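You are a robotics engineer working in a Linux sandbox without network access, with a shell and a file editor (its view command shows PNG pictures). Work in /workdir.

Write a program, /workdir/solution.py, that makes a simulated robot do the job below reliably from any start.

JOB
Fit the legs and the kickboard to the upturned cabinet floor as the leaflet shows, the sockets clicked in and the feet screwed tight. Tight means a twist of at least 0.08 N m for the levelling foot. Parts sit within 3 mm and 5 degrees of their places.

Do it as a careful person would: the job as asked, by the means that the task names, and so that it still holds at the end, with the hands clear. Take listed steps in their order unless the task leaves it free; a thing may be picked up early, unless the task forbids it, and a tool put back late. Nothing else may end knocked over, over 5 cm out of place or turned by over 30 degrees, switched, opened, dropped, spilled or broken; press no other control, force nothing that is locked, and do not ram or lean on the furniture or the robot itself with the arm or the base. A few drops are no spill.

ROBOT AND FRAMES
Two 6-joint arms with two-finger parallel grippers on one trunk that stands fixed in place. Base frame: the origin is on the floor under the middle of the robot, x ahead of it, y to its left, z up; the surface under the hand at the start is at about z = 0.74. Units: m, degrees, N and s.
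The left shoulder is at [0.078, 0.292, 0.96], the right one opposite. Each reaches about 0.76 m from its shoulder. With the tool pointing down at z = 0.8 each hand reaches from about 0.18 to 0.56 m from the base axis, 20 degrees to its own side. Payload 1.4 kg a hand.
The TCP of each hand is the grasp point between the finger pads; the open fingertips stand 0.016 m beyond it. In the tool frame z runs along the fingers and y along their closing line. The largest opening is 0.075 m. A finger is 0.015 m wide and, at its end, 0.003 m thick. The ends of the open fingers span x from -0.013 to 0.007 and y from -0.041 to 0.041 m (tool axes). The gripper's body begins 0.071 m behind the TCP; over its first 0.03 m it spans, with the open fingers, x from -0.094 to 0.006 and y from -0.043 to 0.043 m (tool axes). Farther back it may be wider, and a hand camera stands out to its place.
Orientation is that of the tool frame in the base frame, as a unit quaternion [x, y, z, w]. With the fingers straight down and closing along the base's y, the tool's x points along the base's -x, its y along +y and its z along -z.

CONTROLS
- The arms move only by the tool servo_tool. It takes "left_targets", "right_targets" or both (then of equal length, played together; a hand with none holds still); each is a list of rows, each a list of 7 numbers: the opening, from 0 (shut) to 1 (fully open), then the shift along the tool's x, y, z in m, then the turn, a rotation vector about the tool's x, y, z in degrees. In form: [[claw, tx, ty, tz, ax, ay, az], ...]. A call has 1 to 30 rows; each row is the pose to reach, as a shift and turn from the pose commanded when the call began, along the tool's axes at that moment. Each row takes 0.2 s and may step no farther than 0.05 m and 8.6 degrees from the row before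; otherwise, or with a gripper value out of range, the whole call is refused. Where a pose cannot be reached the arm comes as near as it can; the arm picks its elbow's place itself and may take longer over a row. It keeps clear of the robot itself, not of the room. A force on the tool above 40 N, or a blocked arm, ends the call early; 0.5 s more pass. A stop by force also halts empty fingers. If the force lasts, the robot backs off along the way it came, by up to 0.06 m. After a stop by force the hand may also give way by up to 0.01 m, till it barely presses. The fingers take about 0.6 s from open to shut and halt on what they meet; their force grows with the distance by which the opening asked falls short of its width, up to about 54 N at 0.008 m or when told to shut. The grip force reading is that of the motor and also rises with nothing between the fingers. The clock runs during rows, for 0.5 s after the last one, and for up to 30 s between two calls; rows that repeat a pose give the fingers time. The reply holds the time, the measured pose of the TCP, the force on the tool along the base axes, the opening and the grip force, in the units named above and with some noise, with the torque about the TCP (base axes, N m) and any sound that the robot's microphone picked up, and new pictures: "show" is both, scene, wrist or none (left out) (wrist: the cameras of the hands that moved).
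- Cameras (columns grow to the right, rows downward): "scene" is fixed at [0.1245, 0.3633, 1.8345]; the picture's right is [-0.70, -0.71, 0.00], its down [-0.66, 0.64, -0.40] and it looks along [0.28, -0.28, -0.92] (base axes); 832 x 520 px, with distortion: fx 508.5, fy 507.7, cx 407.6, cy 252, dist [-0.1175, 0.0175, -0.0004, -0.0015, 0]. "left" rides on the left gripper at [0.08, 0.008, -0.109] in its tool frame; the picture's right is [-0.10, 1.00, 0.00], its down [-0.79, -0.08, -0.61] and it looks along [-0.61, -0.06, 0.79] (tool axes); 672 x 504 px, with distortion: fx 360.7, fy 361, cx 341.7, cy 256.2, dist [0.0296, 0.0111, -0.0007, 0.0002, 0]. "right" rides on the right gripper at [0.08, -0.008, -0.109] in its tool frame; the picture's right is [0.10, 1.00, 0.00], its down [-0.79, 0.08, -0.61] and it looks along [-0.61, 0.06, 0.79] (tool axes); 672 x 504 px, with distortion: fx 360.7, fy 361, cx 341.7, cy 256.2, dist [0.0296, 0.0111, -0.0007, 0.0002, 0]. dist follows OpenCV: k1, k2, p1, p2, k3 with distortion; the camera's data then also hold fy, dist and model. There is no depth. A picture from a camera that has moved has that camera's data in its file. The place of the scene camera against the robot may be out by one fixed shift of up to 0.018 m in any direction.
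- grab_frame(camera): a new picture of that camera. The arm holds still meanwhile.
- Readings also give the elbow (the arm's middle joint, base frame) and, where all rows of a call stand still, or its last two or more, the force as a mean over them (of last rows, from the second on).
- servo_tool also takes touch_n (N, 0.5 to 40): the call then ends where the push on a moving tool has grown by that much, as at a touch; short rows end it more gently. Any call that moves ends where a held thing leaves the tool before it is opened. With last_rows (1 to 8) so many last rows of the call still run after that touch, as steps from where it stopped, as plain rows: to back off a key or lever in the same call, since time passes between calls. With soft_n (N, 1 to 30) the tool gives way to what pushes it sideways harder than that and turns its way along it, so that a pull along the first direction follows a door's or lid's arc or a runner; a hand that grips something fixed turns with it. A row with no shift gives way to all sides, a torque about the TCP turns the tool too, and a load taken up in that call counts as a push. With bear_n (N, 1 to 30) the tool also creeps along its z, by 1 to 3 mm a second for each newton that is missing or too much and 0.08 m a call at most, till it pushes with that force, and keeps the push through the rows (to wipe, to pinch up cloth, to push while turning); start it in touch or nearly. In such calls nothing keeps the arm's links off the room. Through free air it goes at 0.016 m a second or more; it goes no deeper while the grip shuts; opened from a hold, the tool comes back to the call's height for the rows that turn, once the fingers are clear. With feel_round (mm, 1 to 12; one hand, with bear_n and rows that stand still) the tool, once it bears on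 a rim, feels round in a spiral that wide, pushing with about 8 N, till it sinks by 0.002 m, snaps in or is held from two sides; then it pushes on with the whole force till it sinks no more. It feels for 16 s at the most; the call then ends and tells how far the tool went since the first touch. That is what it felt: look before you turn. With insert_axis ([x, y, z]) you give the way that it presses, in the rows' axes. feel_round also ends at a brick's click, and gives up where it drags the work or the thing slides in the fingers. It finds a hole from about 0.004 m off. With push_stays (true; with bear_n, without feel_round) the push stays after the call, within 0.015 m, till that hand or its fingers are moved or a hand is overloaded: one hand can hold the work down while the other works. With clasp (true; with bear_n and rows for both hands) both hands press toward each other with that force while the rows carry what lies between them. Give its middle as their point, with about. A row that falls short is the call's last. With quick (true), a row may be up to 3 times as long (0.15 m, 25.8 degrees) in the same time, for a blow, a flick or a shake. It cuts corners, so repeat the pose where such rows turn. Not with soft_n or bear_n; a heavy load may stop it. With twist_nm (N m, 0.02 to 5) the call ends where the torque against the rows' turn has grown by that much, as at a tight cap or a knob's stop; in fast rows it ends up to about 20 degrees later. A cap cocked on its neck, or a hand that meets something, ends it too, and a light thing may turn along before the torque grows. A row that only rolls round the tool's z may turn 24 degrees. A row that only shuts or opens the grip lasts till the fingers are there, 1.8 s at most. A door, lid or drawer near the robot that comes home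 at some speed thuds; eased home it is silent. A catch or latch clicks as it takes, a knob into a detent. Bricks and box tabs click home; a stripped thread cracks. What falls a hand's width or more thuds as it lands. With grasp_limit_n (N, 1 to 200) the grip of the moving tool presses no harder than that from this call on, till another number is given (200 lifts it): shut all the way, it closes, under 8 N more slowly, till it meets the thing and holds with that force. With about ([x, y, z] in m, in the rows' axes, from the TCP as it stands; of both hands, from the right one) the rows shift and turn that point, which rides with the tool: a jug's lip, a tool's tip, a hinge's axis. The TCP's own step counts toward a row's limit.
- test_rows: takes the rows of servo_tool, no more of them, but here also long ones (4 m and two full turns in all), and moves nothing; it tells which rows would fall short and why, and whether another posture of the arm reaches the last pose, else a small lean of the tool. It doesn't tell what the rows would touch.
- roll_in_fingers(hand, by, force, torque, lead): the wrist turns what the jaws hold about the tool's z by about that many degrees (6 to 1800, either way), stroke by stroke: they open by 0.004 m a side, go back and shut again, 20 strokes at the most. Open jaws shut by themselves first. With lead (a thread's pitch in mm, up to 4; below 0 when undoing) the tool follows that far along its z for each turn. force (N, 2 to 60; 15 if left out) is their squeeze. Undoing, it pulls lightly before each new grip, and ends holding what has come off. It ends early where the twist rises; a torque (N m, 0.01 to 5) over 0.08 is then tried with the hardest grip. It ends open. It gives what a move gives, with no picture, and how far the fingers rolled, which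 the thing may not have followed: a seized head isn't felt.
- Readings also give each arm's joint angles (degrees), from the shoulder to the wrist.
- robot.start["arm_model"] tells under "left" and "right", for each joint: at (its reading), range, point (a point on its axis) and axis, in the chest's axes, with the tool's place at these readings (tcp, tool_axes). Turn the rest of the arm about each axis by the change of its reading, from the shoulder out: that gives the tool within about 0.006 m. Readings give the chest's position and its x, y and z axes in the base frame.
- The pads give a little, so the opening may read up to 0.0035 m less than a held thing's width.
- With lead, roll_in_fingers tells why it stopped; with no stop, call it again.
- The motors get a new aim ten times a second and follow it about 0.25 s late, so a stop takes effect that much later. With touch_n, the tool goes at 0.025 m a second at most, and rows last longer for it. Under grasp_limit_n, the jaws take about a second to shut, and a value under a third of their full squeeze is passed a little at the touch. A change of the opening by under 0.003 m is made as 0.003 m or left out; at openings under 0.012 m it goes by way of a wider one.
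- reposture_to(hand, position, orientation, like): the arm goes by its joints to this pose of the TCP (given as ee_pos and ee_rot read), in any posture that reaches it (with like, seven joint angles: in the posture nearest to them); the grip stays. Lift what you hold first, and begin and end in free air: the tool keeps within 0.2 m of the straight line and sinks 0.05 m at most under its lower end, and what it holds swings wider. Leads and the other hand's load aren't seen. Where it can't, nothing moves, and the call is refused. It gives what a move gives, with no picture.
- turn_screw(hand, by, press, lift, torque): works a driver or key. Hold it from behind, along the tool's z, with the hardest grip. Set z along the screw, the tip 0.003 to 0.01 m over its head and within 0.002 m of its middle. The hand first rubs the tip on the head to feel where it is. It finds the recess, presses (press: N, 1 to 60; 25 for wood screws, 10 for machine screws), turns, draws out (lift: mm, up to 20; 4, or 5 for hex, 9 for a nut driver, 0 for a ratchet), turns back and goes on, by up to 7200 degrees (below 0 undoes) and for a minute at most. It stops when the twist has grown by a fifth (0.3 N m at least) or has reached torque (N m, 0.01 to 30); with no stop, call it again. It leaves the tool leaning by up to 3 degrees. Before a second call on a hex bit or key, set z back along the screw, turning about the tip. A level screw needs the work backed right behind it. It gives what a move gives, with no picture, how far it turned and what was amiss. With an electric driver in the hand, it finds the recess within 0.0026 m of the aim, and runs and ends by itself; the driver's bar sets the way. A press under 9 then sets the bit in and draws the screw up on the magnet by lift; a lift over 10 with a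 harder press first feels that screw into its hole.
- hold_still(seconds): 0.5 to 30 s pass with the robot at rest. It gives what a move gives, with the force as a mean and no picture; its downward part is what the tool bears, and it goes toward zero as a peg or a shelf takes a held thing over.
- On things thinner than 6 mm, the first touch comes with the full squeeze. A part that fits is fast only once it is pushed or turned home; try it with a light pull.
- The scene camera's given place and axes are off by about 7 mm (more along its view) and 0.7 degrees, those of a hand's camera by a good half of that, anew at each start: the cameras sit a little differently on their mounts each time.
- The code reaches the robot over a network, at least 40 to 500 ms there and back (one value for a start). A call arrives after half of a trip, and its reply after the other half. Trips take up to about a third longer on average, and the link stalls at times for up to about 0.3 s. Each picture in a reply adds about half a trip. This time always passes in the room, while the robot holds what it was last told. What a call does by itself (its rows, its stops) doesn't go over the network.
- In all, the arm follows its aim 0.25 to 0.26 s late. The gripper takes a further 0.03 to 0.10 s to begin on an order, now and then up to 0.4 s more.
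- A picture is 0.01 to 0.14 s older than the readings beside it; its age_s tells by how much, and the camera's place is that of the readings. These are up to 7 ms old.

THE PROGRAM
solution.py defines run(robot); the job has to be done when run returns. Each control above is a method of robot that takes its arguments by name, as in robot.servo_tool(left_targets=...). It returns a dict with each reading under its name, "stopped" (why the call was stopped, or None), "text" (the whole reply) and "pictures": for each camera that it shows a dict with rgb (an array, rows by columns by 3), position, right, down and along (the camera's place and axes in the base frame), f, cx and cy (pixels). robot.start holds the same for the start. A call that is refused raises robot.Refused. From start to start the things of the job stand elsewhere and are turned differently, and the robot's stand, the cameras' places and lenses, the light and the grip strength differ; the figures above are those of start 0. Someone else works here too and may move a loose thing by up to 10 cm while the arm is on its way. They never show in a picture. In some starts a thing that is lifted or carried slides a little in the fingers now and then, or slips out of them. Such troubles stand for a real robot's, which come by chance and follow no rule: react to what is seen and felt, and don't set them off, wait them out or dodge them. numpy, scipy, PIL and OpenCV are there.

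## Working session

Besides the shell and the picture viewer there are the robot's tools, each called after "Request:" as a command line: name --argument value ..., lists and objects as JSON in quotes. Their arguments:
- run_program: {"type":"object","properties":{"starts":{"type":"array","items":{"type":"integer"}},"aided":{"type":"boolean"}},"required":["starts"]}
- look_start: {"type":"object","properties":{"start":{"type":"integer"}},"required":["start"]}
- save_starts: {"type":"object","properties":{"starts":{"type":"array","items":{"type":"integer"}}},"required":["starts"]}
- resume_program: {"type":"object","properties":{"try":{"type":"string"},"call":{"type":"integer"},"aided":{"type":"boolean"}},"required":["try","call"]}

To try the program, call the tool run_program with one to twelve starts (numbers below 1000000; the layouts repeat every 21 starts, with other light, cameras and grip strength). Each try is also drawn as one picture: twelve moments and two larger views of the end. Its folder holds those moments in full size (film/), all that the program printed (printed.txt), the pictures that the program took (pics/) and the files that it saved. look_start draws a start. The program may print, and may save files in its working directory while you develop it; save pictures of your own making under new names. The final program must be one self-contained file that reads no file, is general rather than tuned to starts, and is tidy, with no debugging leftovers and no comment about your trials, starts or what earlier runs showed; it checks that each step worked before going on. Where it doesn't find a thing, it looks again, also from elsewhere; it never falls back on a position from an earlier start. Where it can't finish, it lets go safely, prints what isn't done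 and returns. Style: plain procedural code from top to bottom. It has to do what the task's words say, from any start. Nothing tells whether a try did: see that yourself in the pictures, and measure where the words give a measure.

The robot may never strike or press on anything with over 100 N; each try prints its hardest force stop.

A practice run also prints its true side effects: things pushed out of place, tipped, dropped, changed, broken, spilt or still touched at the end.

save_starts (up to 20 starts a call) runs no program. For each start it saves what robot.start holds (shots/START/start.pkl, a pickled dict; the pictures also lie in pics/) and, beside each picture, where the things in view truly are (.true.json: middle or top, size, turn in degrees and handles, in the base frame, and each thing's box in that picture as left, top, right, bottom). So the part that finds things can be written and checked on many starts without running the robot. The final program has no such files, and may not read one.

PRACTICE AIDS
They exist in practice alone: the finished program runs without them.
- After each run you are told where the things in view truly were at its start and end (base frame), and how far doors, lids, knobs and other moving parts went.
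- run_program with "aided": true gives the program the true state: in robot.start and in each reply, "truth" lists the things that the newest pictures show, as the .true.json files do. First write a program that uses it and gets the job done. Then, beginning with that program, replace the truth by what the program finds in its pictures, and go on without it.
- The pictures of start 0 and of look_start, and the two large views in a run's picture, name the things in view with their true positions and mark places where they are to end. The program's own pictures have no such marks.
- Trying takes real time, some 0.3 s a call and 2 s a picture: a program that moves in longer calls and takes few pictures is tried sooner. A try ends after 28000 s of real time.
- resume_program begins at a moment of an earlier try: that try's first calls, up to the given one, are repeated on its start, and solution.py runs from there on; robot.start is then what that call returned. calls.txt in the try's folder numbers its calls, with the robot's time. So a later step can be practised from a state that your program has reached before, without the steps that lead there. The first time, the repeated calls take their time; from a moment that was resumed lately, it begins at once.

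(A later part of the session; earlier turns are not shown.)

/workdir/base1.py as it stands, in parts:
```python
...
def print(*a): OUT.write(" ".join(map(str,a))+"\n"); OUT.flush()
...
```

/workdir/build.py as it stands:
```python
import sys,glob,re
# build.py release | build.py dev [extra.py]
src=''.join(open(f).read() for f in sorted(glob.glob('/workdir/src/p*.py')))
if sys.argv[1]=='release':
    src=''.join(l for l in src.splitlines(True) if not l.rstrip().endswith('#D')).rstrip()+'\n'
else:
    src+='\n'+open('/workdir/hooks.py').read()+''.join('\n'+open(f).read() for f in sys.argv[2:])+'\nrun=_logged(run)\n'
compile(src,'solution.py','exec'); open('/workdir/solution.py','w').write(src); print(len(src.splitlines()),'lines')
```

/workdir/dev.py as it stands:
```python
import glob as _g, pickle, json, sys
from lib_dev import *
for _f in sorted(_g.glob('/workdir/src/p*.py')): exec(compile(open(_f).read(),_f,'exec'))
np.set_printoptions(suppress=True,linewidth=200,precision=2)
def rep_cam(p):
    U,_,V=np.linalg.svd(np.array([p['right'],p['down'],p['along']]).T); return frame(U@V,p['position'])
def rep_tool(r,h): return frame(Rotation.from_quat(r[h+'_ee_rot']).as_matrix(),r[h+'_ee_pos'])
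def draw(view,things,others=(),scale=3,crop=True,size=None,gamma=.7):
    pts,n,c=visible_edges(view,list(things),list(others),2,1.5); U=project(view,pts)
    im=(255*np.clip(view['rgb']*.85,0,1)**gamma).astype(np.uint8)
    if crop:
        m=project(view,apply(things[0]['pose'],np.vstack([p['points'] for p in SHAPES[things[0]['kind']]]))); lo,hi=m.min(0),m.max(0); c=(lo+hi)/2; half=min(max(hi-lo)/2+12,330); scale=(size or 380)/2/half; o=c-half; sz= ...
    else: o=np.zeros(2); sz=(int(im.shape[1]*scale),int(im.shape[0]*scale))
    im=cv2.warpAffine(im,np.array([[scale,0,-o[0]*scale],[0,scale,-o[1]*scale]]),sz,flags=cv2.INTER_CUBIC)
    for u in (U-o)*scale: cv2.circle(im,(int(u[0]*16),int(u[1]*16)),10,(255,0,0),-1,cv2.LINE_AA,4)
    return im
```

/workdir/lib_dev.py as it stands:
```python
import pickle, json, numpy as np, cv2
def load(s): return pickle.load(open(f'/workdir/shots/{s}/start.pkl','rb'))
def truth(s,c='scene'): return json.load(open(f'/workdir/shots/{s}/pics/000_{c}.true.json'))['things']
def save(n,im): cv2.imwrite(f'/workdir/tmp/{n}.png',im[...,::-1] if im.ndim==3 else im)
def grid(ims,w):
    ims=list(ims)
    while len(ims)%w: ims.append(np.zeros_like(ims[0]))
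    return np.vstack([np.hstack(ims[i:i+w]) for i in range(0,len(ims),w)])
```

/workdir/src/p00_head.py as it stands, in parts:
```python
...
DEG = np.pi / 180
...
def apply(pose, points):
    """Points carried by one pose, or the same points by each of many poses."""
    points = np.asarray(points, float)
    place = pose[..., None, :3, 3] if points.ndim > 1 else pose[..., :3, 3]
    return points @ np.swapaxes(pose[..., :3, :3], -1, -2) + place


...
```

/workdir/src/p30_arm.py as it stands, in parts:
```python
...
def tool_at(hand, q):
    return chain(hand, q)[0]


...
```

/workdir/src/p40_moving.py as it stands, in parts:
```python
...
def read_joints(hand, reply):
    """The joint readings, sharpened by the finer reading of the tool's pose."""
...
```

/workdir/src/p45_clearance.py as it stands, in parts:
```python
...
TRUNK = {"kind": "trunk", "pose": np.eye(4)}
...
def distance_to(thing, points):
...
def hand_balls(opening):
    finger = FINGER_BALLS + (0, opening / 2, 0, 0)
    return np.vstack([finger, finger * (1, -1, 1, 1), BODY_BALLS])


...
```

Request:
run_program --starts '[0]' --aided true

```text
start 0: the program ran to its end; ended at 228 s after 115 calls; force stops 1, the hardest at 42 N; side effects: none; picture: runs/011_start0/film.png
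truly, at the start (base frame, m): cabinet floor middle [0.317, 0.049, 0.748], turned -93.0 degrees; cabinet leg middle [0.508, 0.284, 0.787], turned 170.0 degrees; cabinet leg middle [0.565, 0.135, 0.787], turned 162.0 degrees; cabinet leg middle [0.429, 0.325, 0.787], turned -28.0 degrees; cabinet leg middle [0.339, 0.521, 0.787], turned -50.0 degrees; plinth clip middle [0.285, -0.186, 0.748], turned -20.0 degrees; plinth clip middle [0.561, -0.202, 0.748], turned -12.0 degrees; green kickboard middle [0.509, 0.03, 0.803], turned -90.0 degrees; leg socket middle [0.214, 0.35, 0.759], turned 32.0 degrees; levelling foot middle [0.574, -0.118, 0.772], turned 23.0 degrees; leg socket middle [0.28, 0.447, 0.759], turned 91.0 degrees; levelling foot middle [0.342, -0.32, 0.772], turned -163.0 degrees; leg socket middle [0.348, 0.312, 0.759], turned 150.0 degrees; levelling foot middle [0.206, -0.189, 0.772], turned 159.0 degrees; leg socket middle [0.45, 0.465, 0.759], turned 35.0 degrees; levelling foot middle [0.393, -0.145, 0.772], turned -37.0 degrees
truly, at the end (base frame, m): cabinet floor middle [0.317, 0.05, 0.748], turned -93.0 degrees; cabinet leg middle [0.508, 0.284, 0.787], turned 170.0 degrees; cabinet leg middle [0.565, 0.135, 0.787], turned 162.0 degrees; cabinet leg middle [0.429, 0.325, 0.787], turned -28.0 degrees; cabinet leg middle [0.339, 0.521, 0.787], turned -50.0 degrees; plinth clip middle [0.285, -0.186, 0.748], turned -20.0 degrees; plinth clip middle [0.561, -0.202, 0.748], turned -12.0 degrees; green kickboard middle [0.509, 0.03, 0.803], turned -90.0 degrees; levelling foot middle [0.574, -0.118, 0.772], turned 23.0 degrees; leg socket middle [0.28, 0.447, 0.759], turned 91.0 degrees; levelling foot middle [0.342, -0.32, 0.772], turned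 -163.0 degrees; leg socket middle [0.249, 0.169, 0.765], turned 177.0 degrees; levelling foot middle [0.206, -0.189, 0.772], turned 159.0 degrees; leg socket middle [0.45, 0.465, 0.759], turned 35.0 degrees; levelling foot middle [0.393, -0.145, 0.772], turned -37.0 degrees
CRASH .py", line 1142, in f
    r=getattr(s.r,name)(**k); _N[0]+=1
           ~~~~~~~~~~~~^^
Refused: it found no way there; nothing moved
```

```bash
cd /workdir && cut -c1-200 runs/011_start0/out.txt | sed 's/\[ */[/g; s/  */ /g' | grep -v "^ File\|^ [a-z~^]" | head -90; cat > sheet.py <<'E'
import sys,glob,cv2,numpy as np
# sheet.py RUN pattern [cols] [size]
fs=sorted(sum([glob.glob(f'/workdir/{sys.argv[1]}/fits/*{p}*') for p in sys.argv[2].split(',')],[])); w=int(sys.argv[3]) if len(sys.argv)>3 else 5; z=int(sys.argv[4]) if len(sys.argv)>4 else 300
ims=[cv2.resize(cv2.imread(f),(z,z),interpolation=cv2.INTER_AREA) for f in fs]
while len(ims)%w: ims.append(ims[0]*0)
cv2.imwrite('/workdir/tmp/a.png',np.vstack([np.hstack(ims[i:i+w]) for i in range(0,len(ims),w)])); print(len(fs))
E
python3 sheet.py runs/011_start0 socket 6
```

```text
22 54s cal left [-0.28 0.09 -0.33 -0.42 -0.25 -2.2 ] [-1.8 1.7 -0.6 -0.5 0.1 0.3] [0. 0.04 0.08 0.26 -0.47 0. ] [-0.09 0.15 -0.11 -0.06 0.08 -0.08] floor [319.16 50.08 756. ] -93.34
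22 54s truth floor [0.317, 0.049, 0.748] [0.74, 0.756] yaw -93.00 tilt 0
22 54s plan socket 0.02 [34.33 10.89 142.56 16.55 90.17 0.98]
24 59s fit look socket 0.92 129 d [0.5 0.3 -1.9 0. 0. -0.5] sd [0.1 0.2 0.2 0.6 0.5 0.2] at [348.5 312.3 738.1] 149.5 0.0
24 59s truth socket [0.348, 0.312, 0.759] [0.74, 0.778] yaw 150.00 tilt 0
26 62s at grasp l tcp [348.8 312.8 775.8] err [0.3 0.5 1.3 0.2 -0.1 0.2] lag [0.4 1.1 0.7 -1.1 -1. -0.8] F [0.1 -0.1 1.5] T [0.07, 0.11, 0.05] o 65.00 0.10
27 64s shut l tcp [349.2 312.6 775.7] err [0.6 0.3 1.2 0.2 -0.3 0. ] lag [0.4 1.1 0.7 -1. -1. -0.7] F [0.8 0.6 4.6] T [-0.02, 0.21, 0.06] o 43.10 53.90
30 69s fit hover floor 0.99 297 d [-2.1 -1.9 0.1 -0.1 0.1 -0.2] sd [0.1 0. 0.1 0. 0.1 0. ] at [317.1 48.2 756.1] -93.5 0.1
30 69s fit hover socket 0.99 155 d [0.2 -0.1 -2.1 0.2 1. -0.5] sd [0.2 0.1 0.1 0.4 0.4 0.2] at [249.1 169.5 776.5] 175.4 1.2
30 69s truth socket [0.247, 0.171, 0.795] [0.776, 0.815] yaw 176.00 tilt 1
36 76s fit low floor 1.00 230 d [-0.7 -1.6 0.4 -0.2 0. -0.1] sd [0.1 0. 0.1 0.1 0.1 0. ] at [318.2 48. 756.4] -93.5 0.2
36 76s fit low socket 0.95 148 d [0.1 0.1 -0.1 -0. -0. -0.2] sd [0.2 0.1 0.1 0.4 0.5 0.2] at [250.7 170. 758.5] 176.6 0.3
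36 76s truth socket [0.248, 0.171, 0.778] [0.758, 0.797] yaw 177.00 tilt 1
39 79s aligned part err [-0.2 0.4 10.7 0.1 0.2 0.1] lag [0.3 -1.2 0.2 -1.3 0.5 0.2] F [3. 0.1 -2.7] T [0.01, 0.11, -0.06]
40 80s press 0 part err [0.3 -0.6 8.2 -0.2 -0.1 -0.1] lag [0.1 1.1 0.6 -1.1 0.5 0.3] F [0.4 -0. 3.1] T [0.06, 0.1, -0.01]
40 80s truth socket [0.249, 0.17, 0.775] [0.756, 0.795] yaw 177.00 tilt 1
41 82s press 1 part err [0.2 -0.9 5.9 -0.3 -0. 0.2] lag [0.2 1.2 0.7 -1. 1.2 0.1] F [0.1 -0.1 4.8] T [-0.01, 0.13, 0.05]
41 82s truth socket [0.249, 0.169, 0.773] [0.754, 0.793] yaw 177.00 tilt 1
42 83s press 3 part err [0.2 -0.9 4.8 -0.3 0.1 0.3] lag [0.2 1.6 0.7 -1.3 1.1 -0.7] F [-1.3 0.5 6. ] T [-0.02, 0.13, 0.09]
42 83s truth socket [0.249, 0.169, 0.772] [0.752, 0.792] yaw 177.00 tilt 1
43 84s press 6 part err [-0. -1.2 2.8 -0.2 0. 0.2] lag [0.1 2.1 1.5 -1.3 1. -0.7] F [-0.1 0.4 10.6] T [0.01, 0.14, 0.08]
43 84s truth socket [0.249, 0.169, 0.77] [0.751, 0.79] yaw 177.00 tilt 1
44 85s press 10 part err [0.1 -0.5 1.3 -0.2 0.1 0.3] lag [0.1 2.8 2. -1.5 1. -0.7] F [-0.3 -0.3 15.1] T [0.0, 0.13, 0.16]
44 85s truth socket [0.249, 0.169, 0.769] [0.749, 0.789] yaw 177.00 tilt 1
45 85s ! servo_tool {'heard': 'snap'}
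45 86s press 15 part err [-0. -0.2 -2.3 -0.1 0.3 0.4] lag [0.2 2.6 2.5 -0.6 1. -0.7] F [0.4 -1.1 15.9] T [0.03, 0.18, 0.17]
45 86s truth socket [0.249, 0.169, 0.765] [0.746, 0.785] yaw 177.00 tilt 1
46 87s press 20 part err [0.1 -0.9 -2. -0.2 0.1 0.2] lag [0.3 1.4 2.6 1.8 0.9 -0.6] F [4.2 -3.4 11.6] T [0.08, 0.2, 0.13]
46 87s truth socket [0.249, 0.169, 0.765] [0.746, 0.785] yaw 177.00 tilt 1
47 89s press 25 part err [-0.8 -0.8 -2.4 -0.2 0.1 0.2] lag [0.1 2.2 2.9 2.1 0.9 -0.7] F [4.1 -1.8 15.1] T [-0.02, 0.19, 0.08]
47 89s truth socket [0.249, 0.169, 0.765] [0.746, 0.785] yaw 177.00 tilt 1
48 90s press 30 part err [-0.2 -0.4 -2.4 -0.2 0.1 0.4] lag [0.1 2.9 2.3 2.1 0.8 -0.7] F [1.1 -1.4 15.6] T [0.02, 0.06, 0.2]
48 90s truth socket [0.249, 0.169, 0.765] [0.746, 0.785] yaw 177.00 tilt 1
49 92s press 0 part err [1.2 -1.7 -1.3 -0.4 -0.2 0.4] lag [0.1 -1.4 -1.2 1.7 1.1 -0.8] F [-0.1 0.2 -6.9] T [-0.09, 0.02, 0.1]
49 92s truth socket [0.249, 0.169, 0.765] [0.746, 0.785] yaw 177.00 tilt 1
50 94s open l tcp [251.2 167.7 784.1] err [-0.2 -0.2 -0.4 -0.1 0.1 0.1] lag [0.1 -1.5 -1.2 1.8 1.2 -0.9] F [0.1 0.1 -0.4] T [0.0, -0.01, 0.02] o 64.80 0.10
51 96s truth socket [0.249, 0.169, 0.765] [0.746, 0.785] yaw 177.00 tilt 1
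51 96s fit done socket 0.95 133 d [0.1 0.5 -0. 0.6 -0.1 -0.7] sd [0.2 0.1 0.2 0.5 0.5 0.2] at [252.2 167.5 746.7] 176.4 0.4
51 96s plan socket 0.02 [23.66 30.44 112.9 26.66 89.71 -1.63]
52 96s ! servo_tool {'left hand out of reach, approached as far as the arm can': "row 5 (row 5: the arm would meet the robot's body; short by 0.03 m and 7.0 degrees)"}
52 98s fit look socket 0.97 58 d [3.1 2. 0. 0. 0.1 -0. ] sd [2.2 0.4 4.2 4.4 0.7 0.3] at [217.1 352. 740. ] 32.0 0.1
52 98s truth socket [0.214, 0.35, 0.759] [0.74, 0.778] yaw 32.00 tilt 0
54 101s ! servo_tool {'left hand out of reach, approached as far as the arm can': "row 7 (row 7: the arm would meet the robot's body; short by 0.007 m and 1.0 degrees)"}
55 103s ! servo_tool {'left hand out of reach, approached as far as the arm can': "row 4 (row 4: the arm would meet the robot's body; short by 0.006 m and 1.0 degrees)"}
56 104s ! servo_tool {'left hand out of reach, approached as far as the arm can': "row 4 (row 4: the arm would meet the robot's body; short by 0.013 m and 2.0 degrees)"}
57 105s ! servo_tool {'left hand out of reach, approached as far as the arm can': "row 4 (row 4: the arm would meet the robot's body; short by 0.004 m and 1.0 degrees)"}
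58 107s ! servo_tool {'left hand out of reach, approached as far as the arm can': "row 4 (row 4: the arm would meet the robot's body; short by 0.009 m and 1.0 degrees)"}
58 108s at grasp l tcp [233.2 301.7 793.8] err [16. -50.3 19.3 -1.4 1.8 -5.8] lag [-60.5 2.7 18. -24.1 2.1 -25.3] F [3.1 -6.8 21.7] T [0.74, 0.21, 0.01] o 64.30 0.10
59 110s shut l tcp [222.9 306.6 783. ] err [5.8 -45.5 8.5 -0.3 2.5 -5.3] lag [-60. 1.6 15.3 -20.9 1.2 -25.1] F [0.1 -2. 5. ] T [0.01, 0.07, 0.04] o 0.00 40.90
60 110s ! servo_tool {'left hand out of reach, approached as far as the arm can': "row 5 (row 5: the arm would meet the robot's body; short by 0.008 m and 1.0 degrees)"}
62 116s fit hover floor 1.00 251 d [-1.5 0.9 -2. -0.1 0.4 -0.6] sd [0.1 0.1 0.3 0.1 0.2 0. ] at [317.5 50.4 754. ] -93.9 0.4
62 116s fit hover socket 0.18 32 d [-0.2 0.8 -2. 1.8 -1.3 -2.6] sd [0.6 0.3 0.5 1.1 0.9 0.4] at [450.5 207.6 765.3] -10.4 0.9
62 116s truth socket [0.249, 0.169, 0.765] [0.746, 0.785] yaw 177.00 tilt 1
68 125s fit low floor 1.00 262 d [-0.3 0.1 -0.6 -0. -0.1 -0.3] sd [0.1 0.1 0.1 0. 0.1 0. ] at [318.9 50. 755.4] -93.5 0.1
68 125s fit low socket 0.11 20 d [0.4 0.3 1.3 0.9 -0.1 -1.1] sd [1.5 0.4 0.7 0.7 2.7 0.8] at [383. 168. 762.] -4.5 0.7
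68 125s truth socket [0.249, 0.169, 0.765] [0.746, 0.785] yaw 177.00 tilt 1
72 130s aligned part err [0.3 -1.3 11.5 -0.7 0.2 0.1] lag [-40.6 -9. 25.7 -15.3 5.5 -4. ] F [1.3 0.5 1.3] T [0.09, -0.06, -0.04]
73 131s press 0 part err [-0.8 1.5 10.4 0.1 0.1 0.1] lag [-40.7 -7.8 25.7 -16.4 7.5 -4.2] F [1.3 0. 1.8] T [-0.05, 0.07, -0.07]
73 131s truth socket [0.249, 0.169, 0.765] [0.746, 0.785] yaw 177.00 tilt 1
74 132s press 1 part err [-3.3 1.8 9.4 0.2 0.5 -0. ] lag [-40.8 -7.4 25.7 -16.9 6.8 -4.3] F [0.3 0.3 2.5] T [0.04, 0.01, -0.06]
74 132s truth socket [0.249, 0.169, 0.765] [0.746, 0.785] yaw 177.00 tilt 1
75 134s press 3 part err [-4.8 3.1 5.7 0.5 0.9 0.1] lag [-41.1 -7.3 25.3 -17.3 6.4 -4.3] F [-0.9 1.1 2.2] T [0.04, 0.04, -0.05]
75 134s truth socket [0.249, 0.169, 0.765] [0.746, 0.785] yaw 177.00 tilt 1
76 135s press 6 part err [-13.3 5.6 -0.5 0.5 1.9 0.2] lag [-41.1 -6.4 24.9 -17. 5.8 -4.4] F [0.6 0.2 2.7] T [0.11, 0.01, -0.03]
76 135s truth socket [0.249, 0.169, 0.765] [0.746, 0.785] yaw 177.00 tilt 1
77 136s press 10 part err [-7.3 2.3 -5.7 0.4 1.7 0.3] lag [-41.1 -6.9 23.6 -17.2 6.2 -5. ] F [-4.6 3. 1.1] T [0.1, 0.08, 0.02]
77 136s truth socket [0.249, 0.169, 0.765] [0.746, 0.785] yaw 177.00 tilt 1
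78 138s press 15 part err [-5.5 1.1 -5.4 0.2 1.3 0.3] lag [-41.1 -9.3 25.3 -17.1 5.3 -4.9] F [2.4 -0.5 -0.4] T [0.09, 0.0, 0.01]
78 138s truth socket [0.249, 0.169, 0.765] [0.746, 0.785] yaw 177.00 tilt 1
79 139s press 20 part err [-24.2 5.4 -14.2 0.1 3.9 -0. ] lag [-41.2 -8.1 24.8 -17.1 5.7 -4.7] F [4. -1.4 -0.6] T [0.11, 0.06, -0.01]
79 139s truth socket [0.249, 0.169, 0.765] [0.746, 0.785] yaw 177.00 tilt 1
80 140s press 25 part err [-25.6 0.8 -14.3 -1.1 4.5 -0.1] lag [-41.1 -7. 23.2 -15.4 6.1 -4.6] F [-3.3 2. -0. ] T [0.01, -0.09, -0.02]
80 140s truth socket [0.249, 0.169, 0.765] [0.746, 0.785] yaw 177.00 tilt 1
81 141s press 30 part err [-26.4 -1.6 -14.7 -1.6 4.7 -0.2] lag [-41.2 -5.9 23.9 -17.2 5.7 -4.6] F [-1.5 2. 1.2] T [0.1, 0.01, -0.02]
81 141s truth socket [0.249, 0.169, 0.765] [0.746, 0.785] yaw 177.00 tilt 1
82 143s press 0 part err [14. -4.1 8.1 -0.4 -1.4 0.6] lag [-40.8 -12.1 25.1 -14.8 7.2 -5.1] F [-0.1 -0.1 -3.7] T [-0.11, -0.01, -0.01]
82 143s truth socket [0.249, 0.169, 0.765] [0.746, 0.785] yaw 177.00 tilt 1
83 145s open l tcp [373. 117.2 802.4] err [0.3 -0. 0.3 0.1 -0.1 -0. ] lag [-40.9 -12.1 25.1 -14.8 7.1 -5.1] F [-0.5 0.3 -3.4] T [-0.11, -0.04, 0.01] o 65.20 0.10
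84 147s truth socket [0.249, 0.169, 0.765] [0.746, 0.785] yaw 177.00 tilt 1
84 147s fit done socket 0.12 14 d [2.7 -0.8 -1.3 -0.6 1.4 0. ] sd [1. 0.7 1.3 3.7 3.9 1.2] at [394.1 156.8 754.7] -2.6 1.0
84 147s plan socket 0.02 [63.78 40.24 95.79 33.98 89.93 -0.41]
85 150s fit look socket 0.95 58 d [3.1 1.7 0.7 0. 0. 0.3] sd [0.5 0.3 0.8 1.5 1.3 0.2] at [283.1 448.7 740.7] 91.3 0.1
85 150s truth socket [0.28, 0.447, 0.759] [0.74, 0.778] yaw 91.00 tilt 0
89 160s ! servo_tool {'stopped': "stopped in row 9 (left hand): the force on the tool passed its limit at 42 N (the readings are from after the stop) (hand on the robot's body); the commanded pose is 
90 162s ! servo_tool {'left hand out of reach, approached as far as the arm can': "row 1 (row 1: the arm would meet the robot's body; short by 0.036 m and 6.0 degrees)"}
92 165s ! servo_tool {'stopped': "stopped in row 11 (left hand): the arm was blocked (hand on the robot's body); the commanded pose is now the measured one", 'stopped in row 11 (left hand)': "the arm 
92 168s at grasp l tcp [196. 420.7 781.5] err [-87.1 -28. 7. -6.2 19.3 3.8] lag [0. 0. 0. 0. 0. 0.] F [2.4 -1.1 3.9] T [-0.05, 0.44, -0.01] o 65.10 0.10
93 168s ! servo_tool {'heard': 'thud'}
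93 170s shut l tcp [198.7 424.2 783. ] err [-84.4 -24.5 8.5 -5.1 18.7 3.7] lag [-0.1 0.6 0.1 0.4 -0.6 -0. ] F [0.1 -0.6 3.2] T [-0.01, 0.13, 0.04] o 0.00 39.80
98 181s ! servo_tool {'left hand out of reach, approached as far as the arm can': "row 8 (row 8: the arm would meet the robot's body; short by 0.038 m and 2.0 degrees)"}
11
```

View /workdir/tmp/a.png

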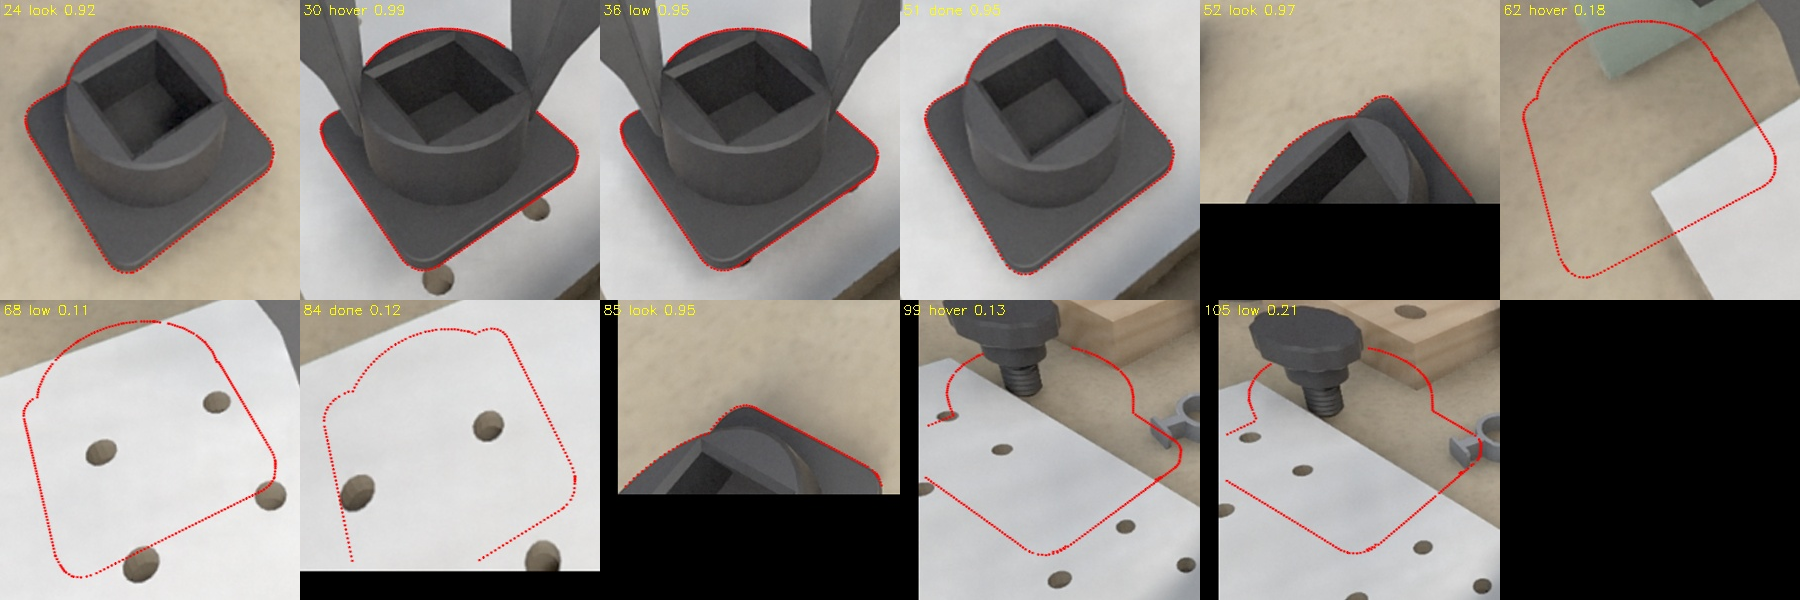

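```bash
cd /workdir
cat >> dev.py <<'E'
def readlog(run):
    f=open(f'/workdir/{run}/log.pkl','rb'); out=[]
    while True:
        try: out.append(pickle.load(f))
        except EOFError: return out
def full_view(run,v):
    import glob
    n,c=v['call']; f=f'/workdir/{run}/pics/%03d_%s.png'%(n,c)
    return dict(v,rgb=cv2.imread(f)[...,::-1].astype(np.float32)/np.float32(v['white']))
E
ls runs/011_start0/pics | head -12; python3 -c "
from dev import *
L=readlog('runs/011_start0'); C={e[1]:e for e in L if e[0]=='call'}
for n in (52,54,55,56,57,58):
    r=C[n][4]; q=read_joints('left',r); T=tool_at('left',q); b=hand_balls(.065); P=apply(T,b[:,:3]); d=distance_to(TRUNK,P)-b[:,3]; e=np.hypot(*(P[:,:2]-(.06,.3)).T)-b[:,3]
    print(n,q/DEG,T[:3,3]*1e3,'trunk %.0f'%(d.min()*1e3),b[d.argmin()]*1e3,'base %.0f'%(e.min()*1e3),P[e.argmin()]*1e3)
print(C[52][4]['text'][-400:])
print(len(C[52][3]['left_targets']))
"
```

```text
000_left.json
000_left.png
000_right.json
000_right.png
000_scene.json
000_scene.png
007_left.json
007_left.png
010_left.json
010_left.png
011_left.json
011_left.png
52 [  9.27  -8.32 144.78  32.9   90.42   1.09] [252.7  268.93 840.56] trunk 69 [  2.  -37.5 -17.    5. ] base 73 [149.95 289.31 936.92]
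54 [ -4.09  -2.43 153.77  20.81  87.08   1.82] [228.5  302.15 793.71] trunk 35 [  85.    6. -114.   18.] base 50 [128.21 304.11 894.68]
55 [ -4.02  -2.21 153.61  20.82  87.4    2.73] [229.02 302.21 793.55] trunk 35 [  85.    6. -114.   18.] base 51 [128.95 302.32 894.76]
56 [ -1.51  -2.03 153.27  20.92  89.41   2.9 ] [230.41 300.57 793.8 ] trunk 35 [  85.    6. -114.   18.] base 52 [130.42 300.8  895.09]
57 [ -2.64  -2.44 153.63  20.47  88.55   3.69] [230.92 300.82 793.9 ] trunk 34 [  85.    6. -114.   18.] base 52 [130.03 299.59 894.28]
58 [ -1.9   -1.72 153.03  20.86  89.49   4.41] [231.67 300.82 793.66] trunk 35 [  85.    6. -114.   18.] base 54 [131.76 297.97 894.99]
8, -0.196, 0.57]
right_wrist_force: [0.7, 0.0, -0.2]
right_wrist_torque: [0.07, 0.04, -0.06]
right_opening: 0.075
right_grasp_force: 0.1
right_joint angles: [-35.9, -26.7, 0.0, 73.6, 59.0, 91.2, -0.4]
right_elbow: [-0.02, -0.2419, 1.196]
left joints allow a turn about the tool's z of: [130.0, -130.0]
chest position: [0.0, 0.0, 0.9599]
chest axes: [[1.0, 0.0, 0.0], [0.0, 1.0, 0.0], [0.0, 0.0, 1.0]]
9
```

```bash
cd /workdir; ls; wc -l src/*.py hooks.py exp1.py fake.py dev.py
```

```text
an1.py
an2.py
an3.py
an4.py
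an5.py
an6.py
an7.py
an8.py
base0.py
base1.py
build.py
dev.py
exp1.py
fake.py
fg1.py
hooks.py
kin.py
lib_dev.py
pics
runs
sh1.py
sheet.py
shots
solution.py
src
start0
t_floor.py
tmp
  109 src/p00_head.py
  122 src/p10_shapes.py
  208 src/p20_vision.py
   89 src/p30_arm.py
  186 src/p40_moving.py
  189 src/p45_clearance.py
  225 src/p50_calibration.py
   69 hooks.py
   87 exp1.py
   85 fake.py
   25 dev.py
 1394 total
```

```bash
cd /workdir; cat src/p00_head.py src/p10_shapes.py
```

```text
"""Fit sockets, legs, clips, feet and kickboard to the upturned cabinet floor.

The hand cameras measure everything against edge models of the parts. The floor's holes and
edges also calibrate the arms, whose readings are some millimetres and degrees off.
"""
from itertools import combinations, permutations, product

import cv2
import numpy as np
from scipy import ndimage
from scipy.optimize import least_squares
from scipy.spatial import ConvexHull
from scipy.spatial.distance import cdist
from scipy.spatial.transform import Rotation

MM = 0.001
DEG = np.pi / 180
TABLE = 0.74
HANDS = ("left", "right")
SIDE = {"left": 1.0, "right": -1.0}
UP = np.array([0.0, 0.0, 1.0])


# ---------------------------------------------------------------- frames

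def rot_about(axis, angle):
    """Turns about a base axis, one for each angle."""
    turn = np.zeros(np.shape(angle) + (3, 3))
    a, b = (axis + 1) % 3, (axis + 2) % 3
    turn[..., axis, axis] = 1
    turn[..., a, a] = turn[..., b, b] = np.cos(angle)
    turn[..., b, a] = np.sin(angle)
    turn[..., a, b] = -turn[..., b, a]
    return turn


def rot_x(angle):
    return rot_about(0, angle)


def rot_y(angle):
    return rot_about(1, angle)


def rot_z(angle):
    return rot_about(2, angle)


def frame(turn=np.eye(3), place=(0, 0, 0)):
    pose = np.zeros(np.broadcast_shapes(turn.shape[:-2], np.shape(place)[:-1]) + (4, 4))
    pose[..., :3, :3], pose[..., :3, 3], pose[..., 3, 3] = turn, place, 1
    return pose


def inverse(pose):
    back = np.swapaxes(pose[..., :3, :3], -1, -2)
    return frame(back, -(back @ pose[..., :3, 3:])[..., 0])


def apply(pose, points):
    """Points carried by one pose, or the same points by each of many poses."""
    points = np.asarray(points, float)
    place = pose[..., None, :3, 3] if points.ndim > 1 else pose[..., :3, 3]
    return points @ np.swapaxes(pose[..., :3, :3], -1, -2) + place


def shifted(pose, by):
    return frame(pose[..., :3, :3], pose[..., :3, 3] + by)


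def turn_of(vector):
    return cv2.Rodrigues(np.asarray(vector, float))[0]


def vector_of(turn):
    return Rotation.from_matrix(turn).as_rotvec()


def moved(pose, step):
    """The pose shifted and turned about its own origin, along the base axes."""
    return frame(turn_of(step[3:]) @ pose[:3, :3], pose[:3, 3] + step[:3])


def step_between(old, new):
    turn = new[..., :3, :3] @ np.swapaxes(old[..., :3, :3], -1, -2)
    return np.concatenate([new[..., :3, 3] - old[..., :3, 3], vector_of(turn)], -1)


def yaw_of(pose):
    return np.arctan2(pose[1, 0] - pose[0, 1], pose[0, 0] + pose[1, 1])


def tilt_of(pose):
    return np.arccos(np.clip(pose[2, 2], -1, 1))


def wrap(angle, period=2 * np.pi):
    return (angle + period / 2) % period - period / 2


def unit(vector):
    return vector / (np.linalg.norm(vector, axis=-1, keepdims=True) + 1e-12)


def spread(millimetres, degrees):
    """Standard deviations of a pose step."""
    return np.r_[np.ones(3) * millimetres * MM, np.ones(3) * degrees * DEG]


# ---------------------------------------------------------------- shapes (in mm, z up from the base)

TOP, BLACK, GREY, WHITE, GREEN, WOOD, VOID, HOLE, HAND, RIM = range(10)


def solid(points, material, traced=True, sparse=1.0):
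    """A convex piece with its faces and edges."""
    points = np.asarray(points, float) * MM
    hull = ConvexHull(points)
    edges, between = [], []
    for face, (corners, neighbours) in enumerate(zip(hull.simplices, hull.neighbors)):
        for k, other in enumerate(neighbours):
            if face < other and hull.equations[face, :3] @ hull.equations[other, :3] < 1 - 1e-9:
                edges.append(points[np.delete(corners, k)])
                between.append((face, other))
    middle = points.mean(0)
    return {"points": points[hull.vertices], "faces": hull.equations, "edges": np.array(edges),
            "between": np.array(between), "planes": np.unique(hull.equations.round(8), axis=0),
            "middle": middle, "radius": np.linalg.norm(points - middle, axis=1).max(),
            "material": material, "traced": traced, "sparse": sparse}


def circle(radius, sides=32, x=0.0, y=0.0):
    angles = np.arange(sides) * 2 * np.pi / sides
    return np.c_[x + radius * np.cos(angles), y + radius * np.sin(angles)]


def rounded(half, radius, steps):
    """A square with rounded corners; with two steps they are cut off."""
    angles = np.linspace(0, np.pi / 2, steps)
    corner = half - radius + radius * np.c_[np.cos(angles), np.sin(angles)]
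    return np.vstack([corner * (sx, sy) for sx in (-1, 1) for sy in (-1, 1)])


def layers(*pairs):
    return np.vstack([np.c_[shape, np.full(len(shape), z)] for shape, z in pairs])


def prism(shape, low, high):
    return layers((shape, low), (shape, high))


def box(xs, ys, zs):
    return [(x, y, z) for x in xs for y in ys for z in zs]


def socket_shape(peg=4.5, low=8.0, plate=6.5, corner=6.5, boss=22.3, bevel=1.0, tip=1.0):
    pieces = [solid(layers((rounded(29 - bevel, corner - bevel, 5), low),
                           (rounded(29, corner, 5), low + bevel),
                           (rounded(29, corner, 5), low + plate - bevel),
                           (rounded(29 - bevel, corner - bevel, 5), low + plate)), BLACK),
              solid(layers((circle(boss), low + plate - 1), (circle(boss), 38 - bevel),
                           (circle(boss - bevel), 38)), BLACK)]
    for x, y in PEGS:
        pieces.append(solid(layers((circle(peg - tip, 12, x, y), 0), (circle(peg, 12, x, y), 1.5),
                                   (circle(peg, 12, x, y), low + 1)), BLACK))
    return pieces


def leg_shape(half=13.0, cut=4.2, spigot=20.0, bore=12.3, bevel=0.7, tip=0.5):
    return [solid(layers((rounded(half - tip, cut, 2), 0), (rounded(half, cut, 2), tip),
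                         (rounded(half, cut, 2), spigot + 1)), BLACK),
            solid(layers((circle(16), spigot), (circle(16), 95 - bevel), (circle(16 - bevel), 95)),
                  BLACK),
            solid(prism(circle(bore), 95, 95.05), VOID)]


def foot_shape(stem=10.0, neck=30.0, collar=17.0, knob=48.3, rim=26.7, bevel=1.5, tip=2.0):
    return [solid(layers((circle(stem - tip, 24), 0), (circle(stem, 24), tip),
                         (circle(stem, 24), neck + 1)), BLACK),
            solid(prism(circle(collar), neck, knob + 1), BLACK),
            solid(layers((circle(rim - bevel), knob), (circle(rim), knob + bevel),
                         (circle(rim), 64 - bevel), (circle(rim - bevel), 64)), BLACK)]


def clip_shape(inner=16.5, outer=20.0, gap=42.0, neck=4.5, head=10.0, back=36.0, end=39.0):
    angles = (np.linspace(gap, 360 - gap, 15) - 90) * DEG
    ways = np.c_[np.cos(angles), np.sin(angles)]
    pieces = [solid(prism(np.vstack([ways[i:i + 2] * inner, ways[i:i + 2] * outer]), 0, 16), GREY)
              for i in range(14)]
    return pieces + [solid(box((-neck, neck), (inner + 1, back + 1), (0, 16)), GREY),
                     solid(box((-head, head), (back, end), (0, 16)), GREY)]


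def floor_shape():
    return [solid(box((-170, 170), (-120, 120), (-0.05, 0)), WHITE, sparse=2.0),
            solid(box((-169.9, 169.9), (-119.9, 119.9), (-16, -0.05)), RIM, traced=False),
            solid(prism(np.array([(-11.5, 72), (11.5, 72), (0, 89.5)]), 0, 0.05), HOLE)]


def board_shape(inner=5.5, outer=14.5, low=12.0, high=44.0, thick=8.0, proud=17.0):
    pieces = [solid(box((-170, 170), (-thick, thick), (0, 115)), GREEN, sparse=2.0)]
    for x in (-115, 115):
        for side in (-1, 1):
            pieces.append(solid(box((x + side * inner, x + side * outer), (-proud, -thick),
                                    (low, high)), BLACK))
    return pieces


def finger_shape(side):
    sections = [[(x, side * y, z) for x in (6.5, far) for y in (0, thick)]
                for z, far, thick in ((16, -4, 2), (0, -18, 5), (-28, -42, 15), (-44, -56, 20),
                                      (-58, -70, 23), (-72, -94, 23))]
    return [solid(a + b, HAND, traced=False) for a, b in zip(sections, sections[1:])]


PEGS = [(x, y) for x in (-20, 20) for y in (-20, 20)]
SHAPES = {
    "socket": socket_shape(), "leg": leg_shape(), "foot": foot_shape(), "clip": clip_shape(),
    "floor": floor_shape(), "board": board_shape(),
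    "holes": [solid(prism(circle(4.7, 16, x, y), 0, 0.05), HOLE, sparse=0.7) for x, y in PEGS],
    "finger+": finger_shape(1), "finger-": finger_shape(-1),
    "palm": [solid(box((-94, 7), (-60, 60), (-100, -62)), HAND, traced=False)],
}


def hand_things(tool, opening):
    return [{"kind": "finger+", "pose": tool @ frame(place=(0, opening / 2, 0))},
            {"kind": "finger-", "pose": tool @ frame(place=(0, -opening / 2, 0))},
            {"kind": "palm", "pose": tool}]
```

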